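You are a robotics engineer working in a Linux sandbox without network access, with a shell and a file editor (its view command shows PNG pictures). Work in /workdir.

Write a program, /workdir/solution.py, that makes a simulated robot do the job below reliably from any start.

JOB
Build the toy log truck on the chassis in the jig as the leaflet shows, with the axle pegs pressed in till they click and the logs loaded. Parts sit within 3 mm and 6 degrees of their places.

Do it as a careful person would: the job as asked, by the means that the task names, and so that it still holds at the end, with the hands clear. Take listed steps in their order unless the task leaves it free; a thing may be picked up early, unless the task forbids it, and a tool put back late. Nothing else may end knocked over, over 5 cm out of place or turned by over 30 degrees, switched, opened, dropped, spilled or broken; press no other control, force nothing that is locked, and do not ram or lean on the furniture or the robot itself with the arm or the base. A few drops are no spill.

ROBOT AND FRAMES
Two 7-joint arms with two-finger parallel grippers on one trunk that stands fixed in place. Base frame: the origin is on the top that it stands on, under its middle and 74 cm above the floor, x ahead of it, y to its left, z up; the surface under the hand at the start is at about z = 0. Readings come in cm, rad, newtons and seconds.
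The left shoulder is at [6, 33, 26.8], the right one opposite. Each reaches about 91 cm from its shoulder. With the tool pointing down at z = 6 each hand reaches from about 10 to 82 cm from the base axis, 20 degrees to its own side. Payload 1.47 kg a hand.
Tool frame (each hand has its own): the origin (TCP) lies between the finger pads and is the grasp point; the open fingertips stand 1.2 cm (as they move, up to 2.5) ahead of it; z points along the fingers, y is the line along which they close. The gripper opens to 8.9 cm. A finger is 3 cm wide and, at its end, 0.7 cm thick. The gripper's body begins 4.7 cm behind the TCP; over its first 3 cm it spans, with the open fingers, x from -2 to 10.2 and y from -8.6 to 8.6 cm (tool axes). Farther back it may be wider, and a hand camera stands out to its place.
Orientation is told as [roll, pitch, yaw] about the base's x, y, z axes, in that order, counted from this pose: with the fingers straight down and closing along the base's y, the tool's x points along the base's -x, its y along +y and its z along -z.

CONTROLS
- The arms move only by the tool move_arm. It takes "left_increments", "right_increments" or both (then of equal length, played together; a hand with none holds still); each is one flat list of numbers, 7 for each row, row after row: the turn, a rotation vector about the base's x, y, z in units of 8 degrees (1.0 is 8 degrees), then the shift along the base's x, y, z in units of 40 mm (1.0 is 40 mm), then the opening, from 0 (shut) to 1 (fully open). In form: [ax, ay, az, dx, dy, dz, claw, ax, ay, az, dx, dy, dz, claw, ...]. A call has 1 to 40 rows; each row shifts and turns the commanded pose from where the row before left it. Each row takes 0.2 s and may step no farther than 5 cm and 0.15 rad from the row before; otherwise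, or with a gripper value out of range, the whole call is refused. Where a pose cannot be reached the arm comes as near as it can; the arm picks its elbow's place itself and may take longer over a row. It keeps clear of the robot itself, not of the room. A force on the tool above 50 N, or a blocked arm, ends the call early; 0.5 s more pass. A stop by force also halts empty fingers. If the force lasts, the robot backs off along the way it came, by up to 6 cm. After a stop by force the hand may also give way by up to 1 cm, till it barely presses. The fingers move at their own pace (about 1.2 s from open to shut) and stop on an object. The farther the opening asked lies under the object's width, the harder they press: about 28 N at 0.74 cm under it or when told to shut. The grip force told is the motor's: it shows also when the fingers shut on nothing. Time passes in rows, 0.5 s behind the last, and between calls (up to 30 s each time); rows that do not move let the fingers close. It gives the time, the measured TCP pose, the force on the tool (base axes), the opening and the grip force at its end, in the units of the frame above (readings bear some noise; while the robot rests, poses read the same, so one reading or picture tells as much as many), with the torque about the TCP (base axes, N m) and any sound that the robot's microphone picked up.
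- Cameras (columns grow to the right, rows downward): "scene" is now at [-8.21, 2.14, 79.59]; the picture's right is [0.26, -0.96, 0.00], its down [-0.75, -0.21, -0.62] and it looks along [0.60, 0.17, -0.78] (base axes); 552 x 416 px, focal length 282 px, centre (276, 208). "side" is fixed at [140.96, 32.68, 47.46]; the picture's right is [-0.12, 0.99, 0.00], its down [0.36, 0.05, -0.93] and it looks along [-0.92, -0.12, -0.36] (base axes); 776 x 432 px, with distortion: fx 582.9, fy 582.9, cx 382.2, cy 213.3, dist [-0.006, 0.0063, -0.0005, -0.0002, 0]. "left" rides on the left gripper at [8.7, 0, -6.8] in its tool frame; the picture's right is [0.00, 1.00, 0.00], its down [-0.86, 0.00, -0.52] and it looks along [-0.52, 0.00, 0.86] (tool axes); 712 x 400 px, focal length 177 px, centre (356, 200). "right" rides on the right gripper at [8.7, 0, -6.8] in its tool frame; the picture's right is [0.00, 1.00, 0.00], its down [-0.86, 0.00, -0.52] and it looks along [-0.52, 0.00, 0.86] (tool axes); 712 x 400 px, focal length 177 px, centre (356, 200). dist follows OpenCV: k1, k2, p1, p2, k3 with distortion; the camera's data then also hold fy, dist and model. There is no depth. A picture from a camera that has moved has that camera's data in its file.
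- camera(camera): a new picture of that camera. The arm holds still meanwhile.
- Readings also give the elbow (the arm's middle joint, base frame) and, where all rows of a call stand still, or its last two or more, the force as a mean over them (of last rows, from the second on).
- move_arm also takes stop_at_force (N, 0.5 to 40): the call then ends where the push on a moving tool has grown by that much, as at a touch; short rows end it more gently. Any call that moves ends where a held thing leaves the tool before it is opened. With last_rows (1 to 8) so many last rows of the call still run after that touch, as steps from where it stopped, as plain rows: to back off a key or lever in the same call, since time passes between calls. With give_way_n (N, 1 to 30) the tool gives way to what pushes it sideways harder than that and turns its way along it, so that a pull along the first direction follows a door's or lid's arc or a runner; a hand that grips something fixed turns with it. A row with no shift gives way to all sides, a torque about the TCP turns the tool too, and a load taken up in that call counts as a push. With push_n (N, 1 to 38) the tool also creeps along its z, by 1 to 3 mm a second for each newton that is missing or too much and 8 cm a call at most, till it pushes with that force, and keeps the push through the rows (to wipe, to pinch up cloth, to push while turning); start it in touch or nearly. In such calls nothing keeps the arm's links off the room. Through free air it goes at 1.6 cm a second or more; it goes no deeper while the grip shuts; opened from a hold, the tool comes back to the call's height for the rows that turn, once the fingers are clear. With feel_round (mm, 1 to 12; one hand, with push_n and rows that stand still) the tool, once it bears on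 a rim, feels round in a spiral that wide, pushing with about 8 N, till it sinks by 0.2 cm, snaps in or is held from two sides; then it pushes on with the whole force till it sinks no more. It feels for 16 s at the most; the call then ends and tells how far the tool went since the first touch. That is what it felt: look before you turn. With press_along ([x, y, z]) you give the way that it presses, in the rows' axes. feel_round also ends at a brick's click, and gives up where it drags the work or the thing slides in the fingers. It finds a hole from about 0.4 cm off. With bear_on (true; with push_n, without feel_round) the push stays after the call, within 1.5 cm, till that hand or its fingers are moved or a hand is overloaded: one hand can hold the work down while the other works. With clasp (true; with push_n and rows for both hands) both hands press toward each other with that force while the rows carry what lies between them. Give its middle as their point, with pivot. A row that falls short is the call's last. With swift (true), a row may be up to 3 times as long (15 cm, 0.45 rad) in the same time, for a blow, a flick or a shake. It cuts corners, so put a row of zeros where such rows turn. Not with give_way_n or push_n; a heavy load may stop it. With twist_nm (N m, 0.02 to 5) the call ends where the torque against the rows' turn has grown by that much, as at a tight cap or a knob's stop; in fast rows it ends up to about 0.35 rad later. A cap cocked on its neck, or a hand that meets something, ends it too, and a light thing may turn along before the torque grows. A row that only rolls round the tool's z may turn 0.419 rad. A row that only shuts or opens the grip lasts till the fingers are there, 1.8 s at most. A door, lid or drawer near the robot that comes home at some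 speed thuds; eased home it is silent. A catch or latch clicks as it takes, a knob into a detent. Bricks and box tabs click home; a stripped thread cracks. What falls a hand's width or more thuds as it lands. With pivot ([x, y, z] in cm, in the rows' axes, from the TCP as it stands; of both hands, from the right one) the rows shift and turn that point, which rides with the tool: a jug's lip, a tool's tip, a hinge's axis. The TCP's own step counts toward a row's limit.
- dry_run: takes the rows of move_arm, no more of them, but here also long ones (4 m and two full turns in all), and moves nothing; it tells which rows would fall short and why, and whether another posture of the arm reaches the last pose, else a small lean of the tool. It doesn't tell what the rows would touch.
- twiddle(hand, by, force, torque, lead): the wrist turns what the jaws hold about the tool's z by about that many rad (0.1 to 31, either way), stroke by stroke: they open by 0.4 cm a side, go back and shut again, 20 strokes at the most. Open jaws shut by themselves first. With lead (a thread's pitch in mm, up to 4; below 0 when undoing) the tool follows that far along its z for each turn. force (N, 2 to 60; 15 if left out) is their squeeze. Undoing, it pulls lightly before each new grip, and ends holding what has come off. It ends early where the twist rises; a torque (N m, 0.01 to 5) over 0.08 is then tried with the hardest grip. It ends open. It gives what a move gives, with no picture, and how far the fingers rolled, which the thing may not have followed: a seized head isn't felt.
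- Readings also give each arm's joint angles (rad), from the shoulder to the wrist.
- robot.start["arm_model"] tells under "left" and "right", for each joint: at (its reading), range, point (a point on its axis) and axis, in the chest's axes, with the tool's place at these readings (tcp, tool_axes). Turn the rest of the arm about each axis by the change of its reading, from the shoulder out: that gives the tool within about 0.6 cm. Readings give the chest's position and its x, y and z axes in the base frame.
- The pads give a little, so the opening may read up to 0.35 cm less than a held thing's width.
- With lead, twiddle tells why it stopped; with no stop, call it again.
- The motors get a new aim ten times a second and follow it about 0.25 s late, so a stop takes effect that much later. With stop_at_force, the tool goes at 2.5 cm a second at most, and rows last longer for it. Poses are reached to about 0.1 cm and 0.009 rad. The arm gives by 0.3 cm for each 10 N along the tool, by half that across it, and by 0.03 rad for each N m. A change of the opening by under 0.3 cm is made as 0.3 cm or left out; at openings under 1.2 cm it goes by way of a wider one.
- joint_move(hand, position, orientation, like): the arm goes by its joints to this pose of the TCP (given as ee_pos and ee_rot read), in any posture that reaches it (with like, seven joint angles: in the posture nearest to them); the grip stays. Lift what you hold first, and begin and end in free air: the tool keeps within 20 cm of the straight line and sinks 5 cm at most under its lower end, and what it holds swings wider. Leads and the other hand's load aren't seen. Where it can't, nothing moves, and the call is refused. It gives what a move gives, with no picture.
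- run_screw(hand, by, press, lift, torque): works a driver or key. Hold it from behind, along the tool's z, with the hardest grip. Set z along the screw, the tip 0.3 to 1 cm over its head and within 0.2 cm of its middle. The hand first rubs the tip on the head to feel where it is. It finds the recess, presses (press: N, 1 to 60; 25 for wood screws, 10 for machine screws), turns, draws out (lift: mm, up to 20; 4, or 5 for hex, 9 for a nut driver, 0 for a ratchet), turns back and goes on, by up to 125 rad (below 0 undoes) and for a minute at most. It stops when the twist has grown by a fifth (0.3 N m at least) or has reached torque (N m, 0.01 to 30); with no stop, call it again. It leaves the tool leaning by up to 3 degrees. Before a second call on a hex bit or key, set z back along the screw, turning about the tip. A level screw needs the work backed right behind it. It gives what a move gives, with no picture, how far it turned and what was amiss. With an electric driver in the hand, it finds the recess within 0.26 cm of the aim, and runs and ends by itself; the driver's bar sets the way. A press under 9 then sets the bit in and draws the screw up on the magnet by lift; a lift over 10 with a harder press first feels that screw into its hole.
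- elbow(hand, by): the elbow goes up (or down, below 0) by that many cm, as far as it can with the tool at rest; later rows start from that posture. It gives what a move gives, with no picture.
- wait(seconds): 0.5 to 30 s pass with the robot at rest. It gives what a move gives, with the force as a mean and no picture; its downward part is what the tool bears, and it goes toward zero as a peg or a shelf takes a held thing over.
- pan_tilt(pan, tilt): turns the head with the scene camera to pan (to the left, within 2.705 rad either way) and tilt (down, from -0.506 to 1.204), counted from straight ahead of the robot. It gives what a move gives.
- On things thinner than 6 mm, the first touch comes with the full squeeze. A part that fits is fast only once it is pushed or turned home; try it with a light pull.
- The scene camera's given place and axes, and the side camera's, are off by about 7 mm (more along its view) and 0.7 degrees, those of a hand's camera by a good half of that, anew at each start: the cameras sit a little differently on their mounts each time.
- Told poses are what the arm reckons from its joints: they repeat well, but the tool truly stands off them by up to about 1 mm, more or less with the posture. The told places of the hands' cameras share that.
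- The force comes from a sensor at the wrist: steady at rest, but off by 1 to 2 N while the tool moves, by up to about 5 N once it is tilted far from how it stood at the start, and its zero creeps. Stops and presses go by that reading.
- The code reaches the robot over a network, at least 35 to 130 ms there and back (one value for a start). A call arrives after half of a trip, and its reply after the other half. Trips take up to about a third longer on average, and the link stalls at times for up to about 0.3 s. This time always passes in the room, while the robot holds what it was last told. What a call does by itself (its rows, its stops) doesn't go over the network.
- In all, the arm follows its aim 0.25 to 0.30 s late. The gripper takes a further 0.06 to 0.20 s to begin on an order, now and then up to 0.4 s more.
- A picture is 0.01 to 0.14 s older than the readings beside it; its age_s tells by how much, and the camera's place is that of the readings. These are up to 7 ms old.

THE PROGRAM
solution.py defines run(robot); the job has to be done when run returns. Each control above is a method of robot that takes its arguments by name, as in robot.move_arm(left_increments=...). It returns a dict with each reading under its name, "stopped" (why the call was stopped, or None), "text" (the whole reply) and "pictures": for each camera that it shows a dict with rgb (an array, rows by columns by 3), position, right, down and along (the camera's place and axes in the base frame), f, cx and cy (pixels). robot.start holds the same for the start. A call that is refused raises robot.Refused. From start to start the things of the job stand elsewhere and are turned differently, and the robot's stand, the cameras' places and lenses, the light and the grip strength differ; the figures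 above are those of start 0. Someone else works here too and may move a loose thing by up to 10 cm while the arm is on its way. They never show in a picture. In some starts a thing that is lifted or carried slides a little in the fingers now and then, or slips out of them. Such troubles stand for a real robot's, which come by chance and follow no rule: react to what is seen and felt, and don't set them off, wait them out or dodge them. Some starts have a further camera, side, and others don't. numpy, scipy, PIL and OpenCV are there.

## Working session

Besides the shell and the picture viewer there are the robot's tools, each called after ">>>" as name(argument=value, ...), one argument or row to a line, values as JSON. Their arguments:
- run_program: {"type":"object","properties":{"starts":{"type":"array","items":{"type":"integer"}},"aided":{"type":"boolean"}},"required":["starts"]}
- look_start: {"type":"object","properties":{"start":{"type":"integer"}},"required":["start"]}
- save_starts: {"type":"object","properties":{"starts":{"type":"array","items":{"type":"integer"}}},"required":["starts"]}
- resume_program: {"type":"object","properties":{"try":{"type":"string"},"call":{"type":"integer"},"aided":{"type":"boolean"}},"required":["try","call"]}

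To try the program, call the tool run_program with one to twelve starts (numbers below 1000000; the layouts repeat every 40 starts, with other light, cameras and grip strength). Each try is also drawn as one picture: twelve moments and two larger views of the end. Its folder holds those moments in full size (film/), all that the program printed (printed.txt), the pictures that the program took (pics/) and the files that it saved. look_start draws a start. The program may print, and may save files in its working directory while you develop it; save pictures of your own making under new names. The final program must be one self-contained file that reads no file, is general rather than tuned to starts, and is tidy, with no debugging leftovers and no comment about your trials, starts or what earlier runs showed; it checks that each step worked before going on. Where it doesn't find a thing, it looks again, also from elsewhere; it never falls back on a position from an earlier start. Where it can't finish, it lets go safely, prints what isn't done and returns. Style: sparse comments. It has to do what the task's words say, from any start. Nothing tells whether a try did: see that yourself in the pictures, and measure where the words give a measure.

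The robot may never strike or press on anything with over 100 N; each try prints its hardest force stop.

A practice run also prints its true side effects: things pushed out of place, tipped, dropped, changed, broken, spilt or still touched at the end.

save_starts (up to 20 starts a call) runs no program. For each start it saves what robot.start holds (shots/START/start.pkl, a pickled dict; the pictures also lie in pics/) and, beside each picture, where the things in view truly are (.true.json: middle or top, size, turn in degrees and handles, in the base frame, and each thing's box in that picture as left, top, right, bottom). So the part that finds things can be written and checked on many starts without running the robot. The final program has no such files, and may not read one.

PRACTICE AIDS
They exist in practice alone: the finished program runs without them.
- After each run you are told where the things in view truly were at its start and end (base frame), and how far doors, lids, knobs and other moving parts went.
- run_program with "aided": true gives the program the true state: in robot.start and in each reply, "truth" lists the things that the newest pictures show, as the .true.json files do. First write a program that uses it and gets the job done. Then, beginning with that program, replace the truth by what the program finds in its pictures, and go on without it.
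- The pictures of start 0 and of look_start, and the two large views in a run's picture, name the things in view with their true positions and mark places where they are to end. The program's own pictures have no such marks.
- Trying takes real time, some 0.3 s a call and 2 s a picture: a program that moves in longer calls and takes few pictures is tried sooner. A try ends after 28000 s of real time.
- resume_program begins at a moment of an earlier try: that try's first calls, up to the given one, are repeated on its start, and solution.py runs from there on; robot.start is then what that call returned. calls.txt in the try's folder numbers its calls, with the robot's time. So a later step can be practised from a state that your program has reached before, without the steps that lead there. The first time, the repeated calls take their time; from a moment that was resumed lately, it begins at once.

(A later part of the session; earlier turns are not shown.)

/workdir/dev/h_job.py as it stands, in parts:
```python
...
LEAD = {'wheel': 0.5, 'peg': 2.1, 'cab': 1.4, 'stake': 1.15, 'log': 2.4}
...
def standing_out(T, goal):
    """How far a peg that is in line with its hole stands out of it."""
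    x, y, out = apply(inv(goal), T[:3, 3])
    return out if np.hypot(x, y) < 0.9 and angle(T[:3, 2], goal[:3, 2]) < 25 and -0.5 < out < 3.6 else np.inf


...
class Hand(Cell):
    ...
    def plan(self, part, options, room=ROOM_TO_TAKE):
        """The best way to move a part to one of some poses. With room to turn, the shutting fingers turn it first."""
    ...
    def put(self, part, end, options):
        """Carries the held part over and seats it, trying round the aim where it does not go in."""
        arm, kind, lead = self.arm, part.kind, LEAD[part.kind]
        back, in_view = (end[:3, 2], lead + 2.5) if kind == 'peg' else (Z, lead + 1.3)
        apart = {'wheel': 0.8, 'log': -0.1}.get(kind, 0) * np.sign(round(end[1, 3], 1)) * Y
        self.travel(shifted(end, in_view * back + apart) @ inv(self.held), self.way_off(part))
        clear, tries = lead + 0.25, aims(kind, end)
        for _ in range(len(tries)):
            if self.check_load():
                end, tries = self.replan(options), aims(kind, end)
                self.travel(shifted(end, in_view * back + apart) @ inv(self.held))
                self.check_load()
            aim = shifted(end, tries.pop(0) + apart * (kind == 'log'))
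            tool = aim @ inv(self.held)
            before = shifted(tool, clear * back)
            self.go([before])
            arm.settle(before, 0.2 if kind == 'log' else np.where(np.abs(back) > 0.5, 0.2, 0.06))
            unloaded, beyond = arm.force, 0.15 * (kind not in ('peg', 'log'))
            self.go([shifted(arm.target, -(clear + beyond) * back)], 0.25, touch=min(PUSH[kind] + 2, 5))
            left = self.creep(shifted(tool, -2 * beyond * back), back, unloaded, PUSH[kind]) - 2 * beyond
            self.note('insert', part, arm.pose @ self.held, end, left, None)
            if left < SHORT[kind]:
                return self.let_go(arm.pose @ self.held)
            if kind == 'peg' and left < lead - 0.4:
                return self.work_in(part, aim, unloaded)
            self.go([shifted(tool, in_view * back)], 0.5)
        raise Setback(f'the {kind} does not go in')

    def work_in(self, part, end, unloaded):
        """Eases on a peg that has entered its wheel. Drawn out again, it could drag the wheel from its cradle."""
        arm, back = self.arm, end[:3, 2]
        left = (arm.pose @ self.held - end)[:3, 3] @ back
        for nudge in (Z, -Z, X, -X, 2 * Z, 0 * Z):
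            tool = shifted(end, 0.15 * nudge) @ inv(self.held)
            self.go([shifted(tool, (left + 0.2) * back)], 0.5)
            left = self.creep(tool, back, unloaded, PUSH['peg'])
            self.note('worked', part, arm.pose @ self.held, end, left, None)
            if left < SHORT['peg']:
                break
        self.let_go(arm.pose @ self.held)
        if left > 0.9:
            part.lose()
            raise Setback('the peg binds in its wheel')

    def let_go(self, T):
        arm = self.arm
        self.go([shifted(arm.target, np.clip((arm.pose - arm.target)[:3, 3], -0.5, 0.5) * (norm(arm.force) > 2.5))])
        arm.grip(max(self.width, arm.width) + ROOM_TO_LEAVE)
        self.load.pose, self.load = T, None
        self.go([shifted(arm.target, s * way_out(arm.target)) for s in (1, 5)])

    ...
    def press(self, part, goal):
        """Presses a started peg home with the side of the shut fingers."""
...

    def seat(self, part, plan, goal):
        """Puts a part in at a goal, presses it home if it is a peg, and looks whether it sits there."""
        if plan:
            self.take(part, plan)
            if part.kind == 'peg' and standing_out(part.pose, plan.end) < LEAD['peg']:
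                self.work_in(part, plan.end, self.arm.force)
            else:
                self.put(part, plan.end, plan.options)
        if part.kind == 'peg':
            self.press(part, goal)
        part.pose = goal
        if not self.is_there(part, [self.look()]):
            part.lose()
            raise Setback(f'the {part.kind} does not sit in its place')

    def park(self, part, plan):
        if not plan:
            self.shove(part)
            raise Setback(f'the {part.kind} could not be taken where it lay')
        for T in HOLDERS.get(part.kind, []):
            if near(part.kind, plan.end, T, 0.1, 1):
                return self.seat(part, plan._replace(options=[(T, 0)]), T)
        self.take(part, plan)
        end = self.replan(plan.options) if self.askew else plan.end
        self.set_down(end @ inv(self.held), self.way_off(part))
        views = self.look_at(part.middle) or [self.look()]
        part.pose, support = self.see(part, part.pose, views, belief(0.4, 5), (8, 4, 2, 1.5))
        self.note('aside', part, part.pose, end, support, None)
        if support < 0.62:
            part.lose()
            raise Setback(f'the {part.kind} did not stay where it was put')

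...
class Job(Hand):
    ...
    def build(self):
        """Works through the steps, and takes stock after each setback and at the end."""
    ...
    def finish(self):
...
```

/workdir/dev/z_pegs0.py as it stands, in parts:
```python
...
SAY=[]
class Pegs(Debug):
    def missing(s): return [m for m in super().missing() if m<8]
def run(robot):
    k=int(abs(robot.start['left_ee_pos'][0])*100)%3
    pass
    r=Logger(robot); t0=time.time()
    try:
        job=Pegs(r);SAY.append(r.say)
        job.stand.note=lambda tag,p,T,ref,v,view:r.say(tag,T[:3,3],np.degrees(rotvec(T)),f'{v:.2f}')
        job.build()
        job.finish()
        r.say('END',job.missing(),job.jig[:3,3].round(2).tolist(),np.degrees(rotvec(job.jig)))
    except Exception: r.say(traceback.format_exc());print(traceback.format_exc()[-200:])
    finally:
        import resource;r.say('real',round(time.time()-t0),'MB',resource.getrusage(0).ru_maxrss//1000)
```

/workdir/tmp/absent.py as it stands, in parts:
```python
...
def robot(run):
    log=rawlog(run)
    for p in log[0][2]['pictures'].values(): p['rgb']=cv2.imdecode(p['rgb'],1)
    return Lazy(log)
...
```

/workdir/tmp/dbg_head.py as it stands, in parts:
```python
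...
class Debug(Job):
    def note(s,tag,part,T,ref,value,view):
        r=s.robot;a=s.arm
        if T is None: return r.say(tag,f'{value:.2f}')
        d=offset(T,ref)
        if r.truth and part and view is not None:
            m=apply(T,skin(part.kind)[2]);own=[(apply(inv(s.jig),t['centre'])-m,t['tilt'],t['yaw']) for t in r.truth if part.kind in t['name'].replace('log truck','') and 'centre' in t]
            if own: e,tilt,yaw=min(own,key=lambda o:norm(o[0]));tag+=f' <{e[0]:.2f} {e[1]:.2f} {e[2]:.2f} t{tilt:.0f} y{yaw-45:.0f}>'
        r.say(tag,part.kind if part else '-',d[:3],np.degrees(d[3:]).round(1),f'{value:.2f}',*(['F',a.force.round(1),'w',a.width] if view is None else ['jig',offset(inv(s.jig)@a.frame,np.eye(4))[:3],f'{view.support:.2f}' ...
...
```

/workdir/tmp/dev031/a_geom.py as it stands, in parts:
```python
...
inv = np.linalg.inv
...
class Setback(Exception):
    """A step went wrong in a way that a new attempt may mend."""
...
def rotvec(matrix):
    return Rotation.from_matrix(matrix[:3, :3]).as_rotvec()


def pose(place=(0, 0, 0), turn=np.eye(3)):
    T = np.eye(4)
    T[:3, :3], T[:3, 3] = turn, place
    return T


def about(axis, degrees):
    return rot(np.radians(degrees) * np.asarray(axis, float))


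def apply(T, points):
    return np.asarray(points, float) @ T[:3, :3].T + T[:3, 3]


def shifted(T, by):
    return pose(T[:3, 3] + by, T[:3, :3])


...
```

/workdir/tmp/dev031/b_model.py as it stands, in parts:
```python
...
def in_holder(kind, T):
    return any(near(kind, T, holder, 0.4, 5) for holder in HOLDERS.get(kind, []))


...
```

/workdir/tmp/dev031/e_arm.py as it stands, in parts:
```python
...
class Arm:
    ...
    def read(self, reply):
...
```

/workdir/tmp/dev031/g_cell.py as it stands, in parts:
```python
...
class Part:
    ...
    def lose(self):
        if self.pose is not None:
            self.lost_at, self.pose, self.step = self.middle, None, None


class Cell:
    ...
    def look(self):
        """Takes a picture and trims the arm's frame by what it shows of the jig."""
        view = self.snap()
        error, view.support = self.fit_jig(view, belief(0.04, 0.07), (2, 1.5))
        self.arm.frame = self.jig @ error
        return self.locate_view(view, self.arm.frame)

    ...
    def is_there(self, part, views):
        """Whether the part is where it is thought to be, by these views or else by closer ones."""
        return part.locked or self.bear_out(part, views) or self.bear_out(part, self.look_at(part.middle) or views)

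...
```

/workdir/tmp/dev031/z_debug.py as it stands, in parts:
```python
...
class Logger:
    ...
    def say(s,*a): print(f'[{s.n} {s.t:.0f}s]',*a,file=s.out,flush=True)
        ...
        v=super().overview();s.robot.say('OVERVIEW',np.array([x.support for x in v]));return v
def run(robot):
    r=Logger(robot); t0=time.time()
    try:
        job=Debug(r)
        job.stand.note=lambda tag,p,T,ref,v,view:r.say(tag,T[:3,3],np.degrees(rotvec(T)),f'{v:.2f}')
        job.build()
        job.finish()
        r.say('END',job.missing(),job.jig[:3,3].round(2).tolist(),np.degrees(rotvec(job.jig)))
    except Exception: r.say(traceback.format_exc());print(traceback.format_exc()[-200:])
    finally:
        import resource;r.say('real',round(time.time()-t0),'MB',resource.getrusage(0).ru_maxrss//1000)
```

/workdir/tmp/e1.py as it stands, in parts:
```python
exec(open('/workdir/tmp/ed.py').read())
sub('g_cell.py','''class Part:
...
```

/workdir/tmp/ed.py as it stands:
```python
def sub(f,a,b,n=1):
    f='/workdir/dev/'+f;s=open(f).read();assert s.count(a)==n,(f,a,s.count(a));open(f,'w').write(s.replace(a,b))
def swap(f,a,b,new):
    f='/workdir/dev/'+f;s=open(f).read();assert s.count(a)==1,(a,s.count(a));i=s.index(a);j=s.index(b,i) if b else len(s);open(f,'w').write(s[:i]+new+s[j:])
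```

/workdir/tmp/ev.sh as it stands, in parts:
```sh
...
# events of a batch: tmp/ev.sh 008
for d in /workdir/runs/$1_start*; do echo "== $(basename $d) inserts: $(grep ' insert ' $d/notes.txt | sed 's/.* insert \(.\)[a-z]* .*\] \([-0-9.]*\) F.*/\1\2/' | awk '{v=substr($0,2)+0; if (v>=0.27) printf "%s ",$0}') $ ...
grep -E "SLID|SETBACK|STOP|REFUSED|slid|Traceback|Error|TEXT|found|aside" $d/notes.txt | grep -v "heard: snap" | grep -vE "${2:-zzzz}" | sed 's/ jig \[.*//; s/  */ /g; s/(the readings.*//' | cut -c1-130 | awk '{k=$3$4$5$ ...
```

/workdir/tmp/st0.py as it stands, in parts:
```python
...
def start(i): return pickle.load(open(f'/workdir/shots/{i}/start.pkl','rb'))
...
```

```bash
cd /workdir && python3 - <<'EOF'
s=open('dev/z_debug.py').read()
i=s.index('def run(robot):')
head=s[:i]
tail='''
class Pegs(Debug):
    modes=[];mode=None
    def missing(s): return [m for m in super().missing() if m<8]
    def take(s,part,plan):
        fresh=part.kind=='peg' and in_holder('peg',part.pose)
        super().take(part,plan);s.mode=None
        if fresh and s.modes:
            s.mode=s.modes.pop(0);s.robot.say('TEXT MODE',s.mode)
            if s.mode[0] in 'AB':
                T=s.arm.pose@s.held;P=pose(apply(T,s.pinch));out=np.sign(T[1,2])
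                s.held=s.gripped=inv(s.arm.pose)@P@pose(Z*s.mode[1],about(X,out*s.mode[2]))@inv(P)@T
    def check_load(s):
        return False if s.mode and s.mode[0]=='B' else super().check_load()
    def put(s,part,end,options):
        if s.mode and s.mode[0]=='C':
            e=shifted(end,s.mode[1]*end[:3,2]);super().put(part,e,[(e,0)]);part.lose();raise Setback('forced early release')
        super().put(part,end,options)
def run(robot):
    k=int(abs(robot.start['left_ee_pos'][0])*100)%3
    r=Logger(robot); t0=time.time()
    try:
        job=Pegs(r)
        job.modes=[[('A',.5,6),('B',.45,8),('C',.8),('B',-.3,-6)],[('B',.35,6),('C',1.2),('A',.4,0),('B',.1,-4)],[('C',.5),('A',.6,10),('B',.5,10),('C',1.0)]][k]
        job.stand.note=lambda tag,p,T,ref,v,view:r.say(tag,T[:3,3],np.degrees(rotvec(T)),f'{v:.2f}')
        job.build()
        job.finish()
        r.say('END',job.missing(),job.jig[:3,3].round(2).tolist(),np.degrees(rotvec(job.jig)))
    except Exception: r.say(traceback.format_exc());print(traceback.format_exc()[-200:])
    finally:
        import resource;r.say('real',round(time.time()-t0),'MB',resource.getrusage(0).ru_maxrss//1000)
'''
open('dev/z_pegs1.py','w').write(head+tail)
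EOF
./mk.sh z_pegs1
```

```text
(no output)
```

>>> run_program(
  starts=[10005,10001,10029,10008,10012,10025],
  aided=true,
)

```text
start 10005: the program ran to its end; ended at 651 s after 441 calls; force stops 0; side effects: none; picture: runs/037_start10005/film.png
truly, at the start (base frame, cm): log truck cab middle [84.6, 20.5, 4.1], turned -77.0 degrees; walnut truck wheel middle [66.8, 15.9, 3.9], turned 45.0 degrees; walnut truck wheel middle [41.3, 41.3, 3.9], turned 45.0 degrees; walnut truck wheel middle [61.1, 10.2, 3.9], turned 45.0 degrees; walnut truck wheel middle [35.7, 35.7, 3.9], turned 45.0 degrees; red stake middle [72.1, 10.6, 4.3], turned 135.0 degrees; red stake middle [68.2, 6.7, 4.3], turned 135.0 degrees; red stake middle [76.0, 6.7, 4.3], turned 135.0 degrees; red stake middle [72.1, 2.8, 4.3], turned 135.0 degrees; oak toy log middle [31.2, 41.7, 2.5], turned 135.0 degrees; oak toy log middle [27.3, 45.6, 2.5], turned 135.0 degrees; oak toy log middle [39.3, 54.0, 2.5], turned 135.0 degrees; headed axle peg middle [74.9, 24.1, 3.2], turned -136.0 degrees; headed axle peg middle [49.6, 49.4, 3.2], turned -135.0 degrees; headed axle peg middle [71.3, 20.6, 3.2], turned -136.0 degrees; headed axle peg middle [46.1, 45.9, 3.2], turned -135.0 degrees
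truly, at the end (base frame, cm): log truck cab middle [84.6, 20.5, 4.0], turned -76.0 degrees; walnut truck wheel middle [62.0, 30.0, 3.9], turned -133.0 degrees; walnut truck wheel middle [55.6, 36.5, 3.9], turned -142.0 degrees; walnut truck wheel middle [52.9, 21.0, 3.9], turned 43.0 degrees; walnut truck wheel middle [46.5, 27.5, 3.9], turned 44.0 degrees; red stake middle [72.1, 10.6, 4.3], turned 135.0 degrees; red stake middle [68.2, 6.7, 4.3], turned 135.0 degrees; red stake middle [76.0, 6.7, 4.3], turned 135.0 degrees; red stake middle [72.1, 2.8, 4.3], turned 135.0 degrees; oak toy log middle [31.2, 41.7, 2.5], turned 135.0 degrees; oak toy log middle [27.3, 45.6, 2.5], turned 135.0 degrees; oak toy log middle [39.3, 54.0, 2.5], turned 135.0 degrees; headed axle peg middle [61.7, 30.3, 3.9], turned -136.0 degrees; headed axle peg middle [55.9, 36.2, 3.9], turned -139.0 degrees; headed axle peg middle [52.6, 21.3, 3.9], turned -136.0 degrees; headed axle peg middle [46.8, 27.2, 3.9], turned 44.0 degrees
Setback: forced early release
Setback: the peg did not click
Setback: forced early release
The truck is built.

start 10001: the program ran to its end; ended at 701 s after 475 calls; force stops 0; side effects: none; picture: runs/037_start10001/film.png
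truly, at the start (base frame, cm): log truck cab middle [71.1, -11.4, 4.3], turned 65.0 degrees; walnut truck wheel middle [66.8, 8.8, 3.9], turned 45.0 degrees; walnut truck wheel middle [41.3, 34.2, 3.9], turned 45.0 degrees; walnut truck wheel middle [61.1, 3.1, 3.9], turned 45.0 degrees; walnut truck wheel middle [35.7, 28.6, 3.9], turned 45.0 degrees; red stake middle [72.1, 3.5, 4.3], turned 135.0 degrees; red stake middle [68.2, -0.4, 4.3], turned 135.0 degrees; red stake middle [76.0, -0.4, 4.3], turned 135.0 degrees; red stake middle [72.1, -4.3, 4.3], turned 135.0 degrees; oak toy log middle [31.2, 34.6, 2.5], turned 135.0 degrees; oak toy log middle [27.3, 38.5, 2.5], turned 135.0 degrees; oak toy log middle [39.3, 47.0, 2.5], turned 135.0 degrees; headed axle peg middle [74.9, 17.0, 3.2], turned -136.0 degrees; headed axle peg middle [49.6, 42.3, 3.2], turned -135.0 degrees; headed axle peg middle [71.3, 13.5, 3.2], turned -136.0 degrees; headed axle peg middle [46.1, 38.8, 3.2], turned -135.0 degrees
truly, at the end (base frame, cm): log truck cab middle [71.1, -11.4, 4.3], turned 65.0 degrees; walnut truck wheel middle [62.0, 23.0, 3.9], turned -132.0 degrees; walnut truck wheel middle [55.6, 29.4, 3.9], turned -146.0 degrees; walnut truck wheel middle [53.0, 13.9, 3.9], turned 44.0 degrees; walnut truck wheel middle [46.5, 20.4, 3.9], turned 45.0 degrees; red stake middle [72.1, 3.5, 4.3], turned 135.0 degrees; red stake middle [68.2, -0.4, 4.3], turned 135.0 degrees; red stake middle [76.0, -0.4, 4.3], turned 135.0 degrees; red stake middle [72.1, -4.3, 4.3], turned 135.0 degrees; oak toy log middle [31.2, 34.6, 2.5], turned 135.0 degrees; oak toy log middle [27.3, 38.5, 2.5], turned 135.0 degrees; oak toy log middle [39.3, 47.0, 2.5], turned 135.0 degrees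; headed axle peg middle [61.7, 23.2, 3.9], turned -136.0 degrees; headed axle peg middle [55.9, 29.1, 3.9], turned -137.0 degrees; headed axle peg middle [52.6, 14.2, 3.9], turned -136.0 degrees; headed axle peg middle [46.8, 20.1, 3.9], turned 46.0 degrees
Setback: forced early release
Setback: the peg did not click
Setback: forced early release
The truck is built.

start 10029: the program ran to its end; ended at 467 s after 353 calls; force stops 0; side effects: none; picture: runs/037_start10029/film.png
truly, at the start (base frame, cm): log truck cab middle [62.6, -2.4, 4.3], turned 8.0 degrees; walnut truck wheel middle [66.8, 15.9, 3.9], turned 45.0 degrees; walnut truck wheel middle [41.3, 41.3, 3.9], turned 45.0 degrees; walnut truck wheel middle [61.1, 10.2, 3.9], turned 45.0 degrees; walnut truck wheel middle [35.7, 35.7, 3.9], turned 45.0 degrees; red stake middle [72.1, 10.6, 4.3], turned 135.0 degrees; red stake middle [68.2, 6.7, 4.3], turned 135.0 degrees; red stake middle [76.0, 6.7, 4.3], turned 135.0 degrees; red stake middle [72.1, 2.8, 4.3], turned 135.0 degrees; oak toy log middle [31.2, 41.7, 2.5], turned 135.0 degrees; oak toy log middle [27.3, 45.6, 2.5], turned 135.0 degrees; oak toy log middle [39.3, 54.0, 2.5], turned 135.0 degrees; headed axle peg middle [74.9, 24.1, 3.2], turned -136.0 degrees; headed axle peg middle [49.6, 49.4, 3.2], turned -135.0 degrees; headed axle peg middle [71.3, 20.6, 3.2], turned -136.0 degrees; headed axle peg middle [46.1, 45.9, 3.2], turned -135.0 degrees
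truly, at the end (base frame, cm): log truck cab middle [62.6, -2.4, 4.3], turned 8.0 degrees; walnut truck wheel middle [62.0, 30.0, 3.9], turned -135.0 degrees; walnut truck wheel middle [55.6, 36.5, 3.9], turned -135.0 degrees; walnut truck wheel middle [52.9, 21.0, 3.9], turned 44.0 degrees; walnut truck wheel middle [46.5, 27.5, 3.9], turned 44.0 degrees; red stake middle [72.1, 10.6, 4.3], turned 135.0 degrees; red stake middle [68.2, 6.7, 4.3], turned 135.0 degrees; red stake middle [76.0, 6.7, 4.3], turned 135.0 degrees; red stake middle [72.1, 2.8, 4.3], turned 135.0 degrees; oak toy log middle [31.2, 41.7, 2.5], turned 135.0 degrees; oak toy log middle [27.3, 45.6, 2.5], turned 135.0 degrees; oak toy log middle [39.3, 54.0, 2.5], turned 135.0 degrees; headed axle peg middle [61.7, 30.3, 3.9], turned -135.0 degrees; headed axle peg middle [55.9, 36.3, 3.9], turned -137.0 degrees; headed axle peg middle [52.6, 21.3, 3.9], turned -137.0 degrees; headed axle peg middle [46.8, 27.2, 3.9], turned -136.0 degrees
Setback: forced early release
The truck is built.

start 10008: the program ran to its end; ended at 461 s after 352 calls; force stops 0; side effects: none; picture: runs/037_start10008/film.png
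truly, at the start (base frame, cm): log truck cab middle [63.0, -7.6, 4.3], turned 74.0 degrees; walnut truck wheel middle [66.8, 8.8, 3.9], turned 45.0 degrees; walnut truck wheel middle [41.3, 34.2, 3.9], turned 45.0 degrees; walnut truck wheel middle [61.1, 3.1, 3.9], turned 45.0 degrees; walnut truck wheel middle [35.7, 28.6, 3.9], turned 45.0 degrees; red stake middle [72.1, 3.5, 4.3], turned 135.0 degrees; red stake middle [68.2, -0.4, 4.3], turned 135.0 degrees; red stake middle [76.0, -0.4, 4.3], turned 135.0 degrees; red stake middle [72.1, -4.3, 4.3], turned 135.0 degrees; oak toy log middle [31.2, 34.6, 2.5], turned 135.0 degrees; oak toy log middle [27.3, 38.5, 2.5], turned 135.0 degrees; oak toy log middle [39.3, 47.0, 2.5], turned 135.0 degrees; headed axle peg middle [74.9, 17.0, 3.2], turned -136.0 degrees; headed axle peg middle [49.6, 42.3, 3.2], turned -135.0 degrees; headed axle peg middle [71.3, 13.5, 3.2], turned -136.0 degrees; headed axle peg middle [46.1, 38.8, 3.2], turned -135.0 degrees
truly, at the end (base frame, cm): log truck cab middle [63.0, -7.6, 4.3], turned 74.0 degrees; walnut truck wheel middle [61.9, 23.0, 3.9], turned -134.0 degrees; walnut truck wheel middle [55.6, 29.4, 3.9], turned -139.0 degrees; walnut truck wheel middle [52.9, 14.0, 3.9], turned 44.0 degrees; walnut truck wheel middle [46.5, 20.4, 3.9], turned 44.0 degrees; red stake middle [72.1, 3.5, 4.3], turned 135.0 degrees; red stake middle [68.2, -0.4, 4.3], turned 135.0 degrees; red stake middle [76.0, -0.4, 4.3], turned 135.0 degrees; red stake middle [72.1, -4.3, 4.3], turned 135.0 degrees; oak toy log middle [31.2, 34.6, 2.5], turned 135.0 degrees; oak toy log middle [27.3, 38.5, 2.5], turned 135.0 degrees; oak toy log middle [39.3, 47.0, 2.5], turned 135.0 degrees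; headed axle peg middle [61.7, 23.3, 3.9], turned -136.0 degrees; headed axle peg middle [55.9, 29.1, 3.9], turned -137.0 degrees; headed axle peg middle [52.6, 14.3, 3.9], turned -138.0 degrees; headed axle peg middle [46.7, 20.2, 3.9], turned -136.0 degrees
Setback: forced early release
The truck is built.

start 10012: the program ran to its end; ended at 469 s after 337 calls; force stops 0; side effects: none; picture: runs/037_start10012/film.png
truly, at the start (base frame, cm): log truck cab middle [66.0, -0.4, 4.3], turned -162.0 degrees; walnut truck wheel middle [66.8, 15.9, 3.9], turned 45.0 degrees; walnut truck wheel middle [41.3, 41.3, 3.9], turned 45.0 degrees; walnut truck wheel middle [61.1, 10.2, 3.9], turned 45.0 degrees; walnut truck wheel middle [35.7, 35.7, 3.9], turned 45.0 degrees; red stake middle [72.1, 10.6, 4.3], turned 135.0 degrees; red stake middle [68.2, 6.7, 4.3], turned 135.0 degrees; red stake middle [76.0, 6.7, 4.3], turned 135.0 degrees; red stake middle [72.1, 2.8, 4.3], turned 135.0 degrees; oak toy log middle [31.2, 41.7, 2.5], turned 135.0 degrees; oak toy log middle [27.3, 45.6, 2.5], turned 135.0 degrees; oak toy log middle [39.3, 54.0, 2.5], turned 135.0 degrees; headed axle peg middle [74.9, 24.1, 3.2], turned -136.0 degrees; headed axle peg middle [49.6, 49.4, 3.2], turned -135.0 degrees; headed axle peg middle [71.3, 20.6, 3.2], turned -136.0 degrees; headed axle peg middle [46.1, 45.9, 3.2], turned -135.0 degrees
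truly, at the end (base frame, cm): log truck cab middle [66.0, -0.4, 4.3], turned -162.0 degrees; walnut truck wheel middle [62.0, 30.1, 3.9], turned -135.0 degrees; walnut truck wheel middle [55.6, 36.5, 3.9], turned -135.0 degrees; walnut truck wheel middle [52.9, 21.1, 3.9], turned 44.0 degrees; walnut truck wheel middle [46.5, 27.5, 3.9], turned 44.0 degrees; red stake middle [72.1, 10.6, 4.3], turned 135.0 degrees; red stake middle [68.2, 6.7, 4.3], turned 135.0 degrees; red stake middle [76.0, 6.7, 4.3], turned 135.0 degrees; red stake middle [72.1, 2.8, 4.3], turned 135.0 degrees; oak toy log middle [31.2, 41.7, 2.5], turned 135.0 degrees; oak toy log middle [27.3, 45.6, 2.5], turned 135.0 degrees; oak toy log middle [39.3, 54.0, 2.5], turned 135.0 degrees; headed axle peg middle [61.7, 30.4, 3.9], turned -136.0 degrees; headed axle peg middle [55.9, 36.2, 3.9], turned -135.0 degrees; headed axle peg middle [52.6, 21.4, 3.9], turned -137.0 degrees; headed axle peg middle [46.8, 27.2, 3.9], turned -135.0 degrees
Setback: forced early release
The truck is built.

start 10025: the program ran to its end; ended at 440 s after 349 calls; force stops 0; side effects: none; picture: runs/037_start10025/film.png
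truly, at the start (base frame, cm): log truck cab middle [50.3, -20.4, 4.3], turned -112.0 degrees; walnut truck wheel middle [59.7, -5.3, 3.9], turned 45.0 degrees; walnut truck wheel middle [34.2, 20.1, 3.9], turned 45.0 degrees; walnut truck wheel middle [54.0, -11.0, 3.9], turned 45.0 degrees; walnut truck wheel middle [28.6, 14.5, 3.9], turned 45.0 degrees; red stake middle [65.1, -10.6, 4.3], turned 135.0 degrees; red stake middle [61.2, -14.5, 4.3], turned 135.0 degrees; red stake middle [68.9, -14.5, 4.3], turned 135.0 degrees; red stake middle [65.1, -18.4, 4.3], turned 135.0 degrees; oak toy log middle [24.1, 20.5, 2.5], turned 135.0 degrees; oak toy log middle [20.2, 24.3, 2.5], turned 135.0 degrees; oak toy log middle [32.2, 32.8, 2.5], turned 135.0 degrees; headed axle peg middle [67.8, 2.9, 3.2], turned -136.0 degrees; headed axle peg middle [42.5, 28.2, 3.2], turned -135.0 degrees; headed axle peg middle [64.2, -0.6, 3.2], turned -136.0 degrees; headed axle peg middle [39.0, 24.7, 3.2], turned -135.0 degrees
truly, at the end (base frame, cm): log truck cab middle [50.3, -20.4, 4.3], turned -112.0 degrees; walnut truck wheel middle [54.9, 8.9, 3.9], turned -135.0 degrees; walnut truck wheel middle [48.5, 15.3, 3.9], turned -137.0 degrees; walnut truck wheel middle [45.9, -0.2, 3.9], turned 44.0 degrees; walnut truck wheel middle [39.4, 6.4, 3.9], turned 45.0 degrees; red stake middle [65.1, -10.6, 4.3], turned 135.0 degrees; red stake middle [61.2, -14.5, 4.3], turned 135.0 degrees; red stake middle [68.9, -14.5, 4.3], turned 135.0 degrees; red stake middle [65.1, -18.4, 4.3], turned 135.0 degrees; oak toy log middle [24.1, 20.5, 2.5], turned 135.0 degrees; oak toy log middle [20.2, 24.3, 2.5], turned 135.0 degrees; oak toy log middle [32.2, 32.8, 2.5],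 turned 135.0 degrees; headed axle peg middle [54.7, 9.1, 3.9], turned -135.0 degrees; headed axle peg middle [48.8, 15.0, 3.9], turned -136.0 degrees; headed axle peg middle [45.5, 0.1, 3.9], turned -135.0 degrees; headed axle peg middle [39.7, 6.1, 3.9], turned -137.0 degrees
Setback: forced early release
The truck is built.
```

```bash
cd /workdir && for s in 10005 10001 10029 10012; do echo "== $s"; grep -E "MODE|SLID|SETBACK|STOP|insert peg|worked|pressed|found|TAKE peg" runs/037_start$s/notes.txt | sed 's/ jig \[.*//; s/  */ /g; s/ w [0-9.]*$//; s/ px.*lean/ lean/; s/ st 0.*cost/ cost/' | cut -c1-120; done
```

```text
== 10005
[27 57s] found <0.06 -0.01 0.02 t16 y-122> cab [ 14.99 -27.29 1.31] [ 20.1 6.1 146.2] 0.75
[90 140s] TAKE peg [ 6.5 -19. 3.21] lean 15 roll 0 cost 2.3 w 1.46 room 1.6
[95 148s] TEXT MODE ('C', 0.5)
[104 159s] insert peg [0. 0.18 0.04] [ 0. -0.1 -0.1] -0.18 F [-0.5 -2. 0.8]
[107 162s] SETBACK forced early release 0.00
[139 218s] found <0.01 0.12 -0.03 t91 y-176> peg [-6.22 -7.05 3.91] [ 72. 67.4 -64.4] 0.85
[139 218s] TAKE peg [-6.22 -7.05 3.91] lean -2 roll 0 cost 0.9 w 1.46 room 1.6
[149 232s] worked peg [-0.02 -0.05 0.24] [-0.5 -0.2 -0.1] 0.04 F [-0.9 -6.4 -1. ]
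[165 252s] pressed peg [ 0.02 0.18 -0.01] [-0.6 -0.1 -0.3] 1.00 F [-2.1 -9. 1.9]
[169 255s] TAKE peg [ 11.5 -19. 3.21] lean 15 roll 0 cost 2.4 w 1.46 room 1.6
[174 263s] TEXT MODE ('A', 0.6, 10)
[177 267s] SLID <-0.03 0.12 -0.09 t101 y-146> peg [ 0.03 -0.03 -0.44] [11. 0.1 -0.2] 0.97
[191 282s] insert peg [ 0.04 -0.04 0.19] [-0.5 -0.3 -0.1] 0.03 F [ 1.3 -8.1 -0.5]
[208 301s] pressed peg [-0.02 0.24 0.02] [-1. 0.2 -0.4] 1.00 F [-0.7 -8.1 2.2]
[212 305s] TAKE peg [ 6.5 19. 3.21] lean 0 roll 0 cost 1.8 w 1.46 room 1.6
[218 314s] TEXT MODE ('B', 0.5, 10)
[236 331s] insert peg [-0.07 -0.14 0.12] [-0.4 0.3 -0.2] -0.13 F [0.3 1.7 0.4]
[251 349s] pressed peg [0.04 0.53 0.01] [1.5 0.4 0.4] 0.00 F [ 0.2 22. 11.2]
[254 352s] SETBACK the peg did not click 0.00
[282 400s] found <0.01 -0.04 0.01 t180 y-104> peg [-6.27 6.77 2.52] [-100. 148.8 0.7] 0.75
[282 400s] TAKE peg [-6.27 6.77 2.52] lean -29 roll 0 cost 23.1 w 0.67 room 1.6
[302 454s] TAKE peg [10.51 10.34 2.12] lean -6 roll 0 cost 3.0 w 1.46 room 1.6
[321 484s] insert peg [0.01 0. 0.03] [ 0.7 0.3 -0.1] -0.02 F [-0.8 8.9 0.9]
[337 503s] pressed peg [-0.01 -0.11 0.01] [ 0. 0.2 -0.1] 1.00 F [-1.1 8.7 -0.4]
[341 506s] TAKE peg [11.5 19. 3.21] lean 0 roll 0 cost 1.9 w 1.46 room 1.6
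[347 515s] TEXT MODE ('C', 1.0)
[353 522s] insert peg [-0.03 -0.17 0.17] [-0.5 0.2 -0.5] -0.16 F [-0.1 0.6 -0.2]
[356 526s] SETBACK forced early release 0.00
[388 578s] found <0.00 -0.00 -0.06 t97 y-155> peg [6.59 7.72 3.61] [-70.3 79.1 71.2] 0.93
[388 578s] TAKE peg [6.59 7.72 3.61] lean 6 roll -0 cost 1.4 w 1.46 room 1.6
[403 598s] worked peg [0.02 0.08 0.14] [ 0.2 -0.2 0.3] 0.08 F [ 1. 7.5 -0.2]
[419 616s] pressed peg [-0.02 -0.15 -0.01] [0.5 0.1 0.4] 1.00 F [ 0.8 9.4 -1.1]
== 10001
[28 64s] found <-0.05 -0.08 -0.08 t0 y20> cab [-11.21 -35.25 1.52] [ -0.2 0.1 -70.5] 0.65
[116 175s] TAKE peg [ 6.5 -19. 3.21] lean 15 roll 0 cost 2.2 w 1.46 room 1.6
[121 184s] TEXT MODE ('C', 0.5)
[128 194s] insert peg [-0.04 0.2 0.11] [-0.3 -0.1 0.3] -0.21 F [ 0.1 -2.6 0.7]
[131 197s] SETBACK forced early release 0.00
[162 251s] found <0.02 0.03 -0.02 t90 y-182> peg [-6.28 -7.02 3.97] [ 77. 50.4 -53.7] 0.92
[162 251s] TAKE peg [-6.28 -7.02 3.97] lean 2 roll 0 cost 0.8 w 1.46 room 1.6
[175 268s] worked peg [-0.01 -0.04 0.23] [-0.6 -0.1 -0.1] 0.02 F [-0.6 -8.9 -0.6]
[190 286s] pressed peg [ 0.01 0.05 -0.04] [-0.6 -0. -0.1] 1.00 F [-0.4 -8.2 0.5]
[194 290s] TAKE peg [ 11.5 -19. 3.21] lean 15 roll 0 cost 2.6 w 1.46 room 1.6
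[199 298s] TEXT MODE ('A', 0.6, 10)
[202 301s] SLID <-0.06 0.03 -0.16 t100 y-155> peg [ 0. -0.03 -0.34] [9.5 0. 0. ] 0.89
[215 315s] insert peg [ 0.01 -0.01 0.16] [-0.5 -0.3 -0.2] -0.00 F [ 1.1 -7.2 -1. ]
[231 334s] pressed peg [ 0.02 0.2 -0.01] [-0.1 0. -0.1] 1.00 F [-0.9 -9.5 0.9]
[235 337s] TAKE peg [ 6.5 19. 3.21] lean 0 roll 0 cost 1.6 w 1.46 room 1.6
[241 346s] TEXT MODE ('B', 0.5, 10)
[249 355s] insert peg [-0. 1.79 0.01] [0.7 0.2 0.2] 1.78 F [-0.4 8. -0.9]
[266 371s] insert peg [ 0.09 -0.29 0.44] [ 0. -0.1 0.2] -0.29 F [0.2 0.9 0.1]
[282 390s] pressed peg [0.03 0.07 0.17] [1. 0.2 0.7] 0.00 F [-1. 21.8 15.4]
[285 394s] SETBACK the peg did not click 0.00
[316 448s] found <0.06 -0.06 0.06 t180 y-105> peg [-6.2 6.73 2.58] [-174.6 43. -0.6] 0.78
[316 448s] TAKE peg [-6.2 6.73 2.58] lean -30 roll 0 cost 24.5 w 0.67 room 1.6
[336 503s] TAKE peg [10.61 10.24 2.18] lean -6 roll -0 cost 2.7 w 1.46 room 1.6
[360 537s] insert peg [-0.04 0.05 0.1 ] [0.5 0.4 0.2] 0.03 F [ 0.1 5.2 -0.5]
[376 556s] pressed peg [ 0.01 -0.19 0. ] [0.7 0.3 0.1] 1.00 F [ 0.7 8.3 -1.2]
[380 559s] TAKE peg [11.5 19. 3.21] lean 0 roll 0 cost 1.7 w 1.46 room 1.6
[385 567s] TEXT MODE ('C', 1.0)
[390 574s] insert peg [-0.03 -0.04 0.12] [ 0.1 -0.2 0.1] -0.04 F [ 0.2 -0.4 -0.1]
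[393 577s] SETBACK forced early release 0.00
[422 627s] found <0.02 -0.09 -0.00 t97 y-146> peg [6.55 7.75 3.61] [-82.1 65.3 56.8] 0.92
[422 627s] TAKE peg [6.55 7.75 3.61] lean 9 roll -0 cost 1.3 w 1.46 room 1.6
[437 646s] worked peg [0.05 0.09 0.13] [ 0.2 -0.2 0.3] 0.08 F [0.1 6.9 0.8]
[453 665s] pressed peg [ 0.01 -0.16 -0.03] [0.6 0. 0.6] 1.00 F [0.9 9.4 0.6]
== 10029
[28 59s] found <0.10 -0.08 0.03 t0 y-37> cab [-15.95 -27.91 1.44] [ -0.2 -0.1 -127.1] 0.86
[110 156s] TAKE peg [ 6.5 -19. 3.21] lean 15 roll 0 cost 2.3 w 1.46 room 1.6
[115 164s] TEXT MODE ('A', 0.5, 6)
[118 168s] SLID <0.12 0.13 -0.12 t96 y-155> peg [-0. -0.02 -0.23] [ 4.9 -0. -0. ] 0.93
[129 181s] insert peg [-0.06 -0.18 0.18] [-0.4 -0.1 -0.1] 0.17 F [-1.7 -7.4 -1. ]
[145 199s] pressed peg [-0.05 0.17 0.04] [-0.7 0.2 -0.1] 1.00 F [-1. -8.6 0.9]
[149 203s] TAKE peg [ 11.5 -19. 3.21] lean 15 roll 0 cost 2.4 w 1.46 room 1.6
[155 212s] TEXT MODE ('B', 0.45, 8)
[167 224s] insert peg [-0.05 -1.03 0.19] [-0.7 0.1 -0.1] 1.02 F [ 1.3 -7.9 -0.3]
[172 229s] worked peg [-0.04 -0.97 0.25] [ 0.1 0.1 -0.2] 0.97 F [ 0. -7.5 -0.5]
[177 233s] worked peg [-0.04 -0.88 -0.09] [0. 0.1 0.1] 0.88 F [ 0.6 -7.4 0.9]
[183 238s] worked peg [ 0.16 -0.76 0.1 ] [-0.2 -0.2 0.1] 0.76 F [ 1.3 -8.6 0.8]
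[188 242s] worked peg [-0.21 -0.71 0.1 ] [ 0. -0.2 -0.1] 0.71 F [ 4.2 -8.1 0.1]
[197 251s] worked peg [ 0. -0.01 0.35] [ 0.1 -0.2 0.2] 0.02 F [ 1. -6.9 -0.4]
[212 270s] pressed peg [-0.01 0.17 -0.02] [-0. 0.1 0.1] 1.00 F [ 0. -8.1 -0.2]
[216 273s] TAKE peg [ 6.5 19. 3.21] lean 0 roll 0 cost 1.8 w 1.46 room 1.6
[222 284s] TEXT MODE ('C', 0.8)
[229 293s] insert peg [-0.02 -0.1 0.05] [0.6 0.4 0.3] -0.11 F [-0.1 3.9 1.3]
[232 296s] SETBACK forced early release 0.00
[263 349s] found <0.10 -0.05 0.07 t101 y-148> peg [-6.31 7.92 3.33] [-64.6 96.6 78.9] 0.90
[263 349s] TAKE peg [-6.31 7.92 3.33] lean 12 roll 0 cost 2.1 w 1.46 room 1.6
[278 370s] worked peg [0.01 0.05 0.07] [0.5 0.1 0.3] 0.03 F [-1.2 8.1 0.9]
[293 388s] pressed peg [-0. -0.13 0.01] [0.4 0.4 0. ] 1.00 F [-0.3 8.2 -0.5]
[297 392s] TAKE peg [11.5 19. 3.21] lean 0 roll 0 cost 1.9 w 1.46 room 1.6
[302 399s] TEXT MODE ('B', -0.3, -6)
[311 411s] insert peg [0.02 0.46 0.09] [0.3 0. 0.3] 0.45 F [ 1.6 7. -0. ]
[318 417s] worked peg [0.05 0.21 0.06] [0.5 0.1 0.3] 0.19 F [-0.1 7.4 -1.2]
[334 436s] pressed peg [-0.02 -0.05 0.04] [0.5 0.2 0.7] 1.00 F [ 0.3 8.3 -0.2]
== 10012
[27 61s] found <0.03 0.04 -0.11 t0 y-207> cab [-12.14 -28.97 1.46] [ 0. -0. 63.3] 0.86
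[96 152s] TAKE peg [ 6.5 -19. 3.21] lean 15 roll 0 cost 2.3 w 1.46 room 1.6
[102 162s] TEXT MODE ('A', 0.5, 6)
[105 166s] SLID <0.05 0.11 -0.25 t96 y-157> peg [-0.02 -0.01 -0.31] [ 5.3 -0.1 0.5] 0.97
[117 179s] insert peg [-0.03 -0.12 0.2 ] [-0.4 -0.1 0. ] 0.11 F [-1.3 -7.9 -0. ]
[134 201s] pressed peg [0. 0.2 0. ] [-1.1 -0.1 -0.4] 1.00 F [-0.8 -9.4 1.8]
[138 205s] TAKE peg [ 11.5 -19. 3.21] lean 15 roll 0 cost 2.4 w 1.46 room 1.6
[144 214s] TEXT MODE ('B', 0.45, 8)
[154 226s] insert peg [-0.01 -0.72 0.24] [-0.7 -0.4 -0.2] 0.71 F [ 1. -7.8 0.4]
[160 231s] worked peg [-0. -0.66 0.22] [-0.6 -0.2 -0.5] 0.65 F [-0.2 -8.4 1.1]
[165 236s] worked peg [-0.04 -0.7 -0.09] [-0.6 -0.2 -0.5] 0.69 F [ 1.7 -7.8 1.1]
[170 240s] worked peg [ 0.1 -0.68 0.1 ] [-0.6 -0.2 -0.4] 0.67 F [-1.5 -7.3 0.6]
[175 245s] worked peg [-0.18 -0.67 0.07] [-0.6 -0.4 -0.6] 0.66 F [ 2.7 -7.2 0.8]
[184 253s] worked peg [0.03 0.01 0.31] [-0.6 -0.2 -0.4] -0.03 F [-0.1 -7.5 -0.2]
[200 273s] pressed peg [-0.01 0.19 -0. ] [-0.8 0. -0.6] 1.00 F [-0.6 -9.7 0.8]
[204 276s] TAKE peg [ 6.5 19. 3.21] lean 0 roll 0 cost 1.8 w 1.46 room 1.6
[209 285s] TEXT MODE ('C', 0.8)
[214 293s] insert peg [-0.03 -0.02 0.06] [ 0.2 0.3 -0.1] -0.02 F [0.3 2.4 0.8]
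[217 296s] SETBACK forced early release 0.00
[249 350s] found <-0.01 -0.04 -0.08 t97 y-142> peg [-6.24 7.81 3.56] [-85.7 57.9 50.6] 0.95
[249 350s] TAKE peg [-6.24 7.81 3.56] lean 9 roll -0 cost 1.5 w 1.46 room 1.6
[265 372s] worked peg [-0.01 0.03 0.09] [0.5 0. 0.3] 0.02 F [-1. 7.6 0.5]
[281 391s] pressed peg [ 0.02 -0.15 0.01] [0.5 0.2 0.4] 1.00 F [-0.7 8.9 2.3]
[285 395s] TAKE peg [11.5 19. 3.21] lean 0 roll 0 cost 1.9 w 1.46 room 1.6
[291 404s] TEXT MODE ('B', -0.3, -6)
[301 417s] insert peg [0.02 0.08 0.09] [ 0.6 -0. 0.4] 0.07 F [0.2 7.4 0.3]
[318 436s] pressed peg [-0.01 -0.11 -0.03] [ 0.4 -0. 0.5] 1.00 F [0.8 7.4 0.7]
```

```bash
cd /workdir && cat > /tmp/e.py <<'EOF'
exec(open('/workdir/tmp/ed.py').read())
f='h_job.py'
sub(f,"for nudge in (Z, -Z, X, -X, 2 * Z, 0 * Z):","for nudge in (Z, 2 * Z, -Z, X, -X, 0 * Z):")
sub(f,'''        self.let_go(arm.pose @ self.held)
        if left > 0.9:
            part.lose()
            raise Setback('the peg binds in its wheel')
''','''        self.let_go(arm.pose @ self.held)
''')
sub(f,"def work_in(self, part, end, unloaded):","def work_in(self, end, unloaded):")
sub(f,"self.note('worked', part,","self.note('worked', self.load,")
sub(f,"self.work_in(part, aim, unloaded)","self.work_in(aim, unloaded)")
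swap(f,"    def seat(self, part, plan, goal):","    def park(self, part, plan):",'''    def confirm(self, part, T):
        part.pose = T
        if not self.is_there(part, [self.look()]):
            part.lose()
            raise Setback(f'the {part.kind} does not sit as it should')

    def seat(self, part, plan, goal):
        """Puts a part in at a goal, presses it home if it is a peg, and looks whether it sits there."""
        peg, out = part.kind == 'peg', goal[:3, 2]
        if plan:
            self.take(part, plan)
            if peg and standing_out(part.pose, plan.end) < LEAD['peg']:
                self.work_in(plan.end, self.arm.force)
            else:
                self.put(part, plan.end, plan.options)
            if peg:
                self.confirm(part, shifted(goal, (part.pose - goal)[:3, 3] @ out * out))
        if peg:
            self.press(part, goal)
        self.confirm(part, goal)

''')
EOF
python3 /tmp/e.py; sed -i "s/job.modes=.*/job.modes=[[('A',.5,6),('B',.45,8),('B',.5,10),('B',0,0)],[('B',0,0),('B',.55,12),('B',0,0),('B',.4,7)],[('B',.5,10),('B',0,0),('B',.4,8),('B',.5,10)]][k]/" dev/z_pegs1.py; ./mk.sh z_pegs1
```

```text
(no output)
```

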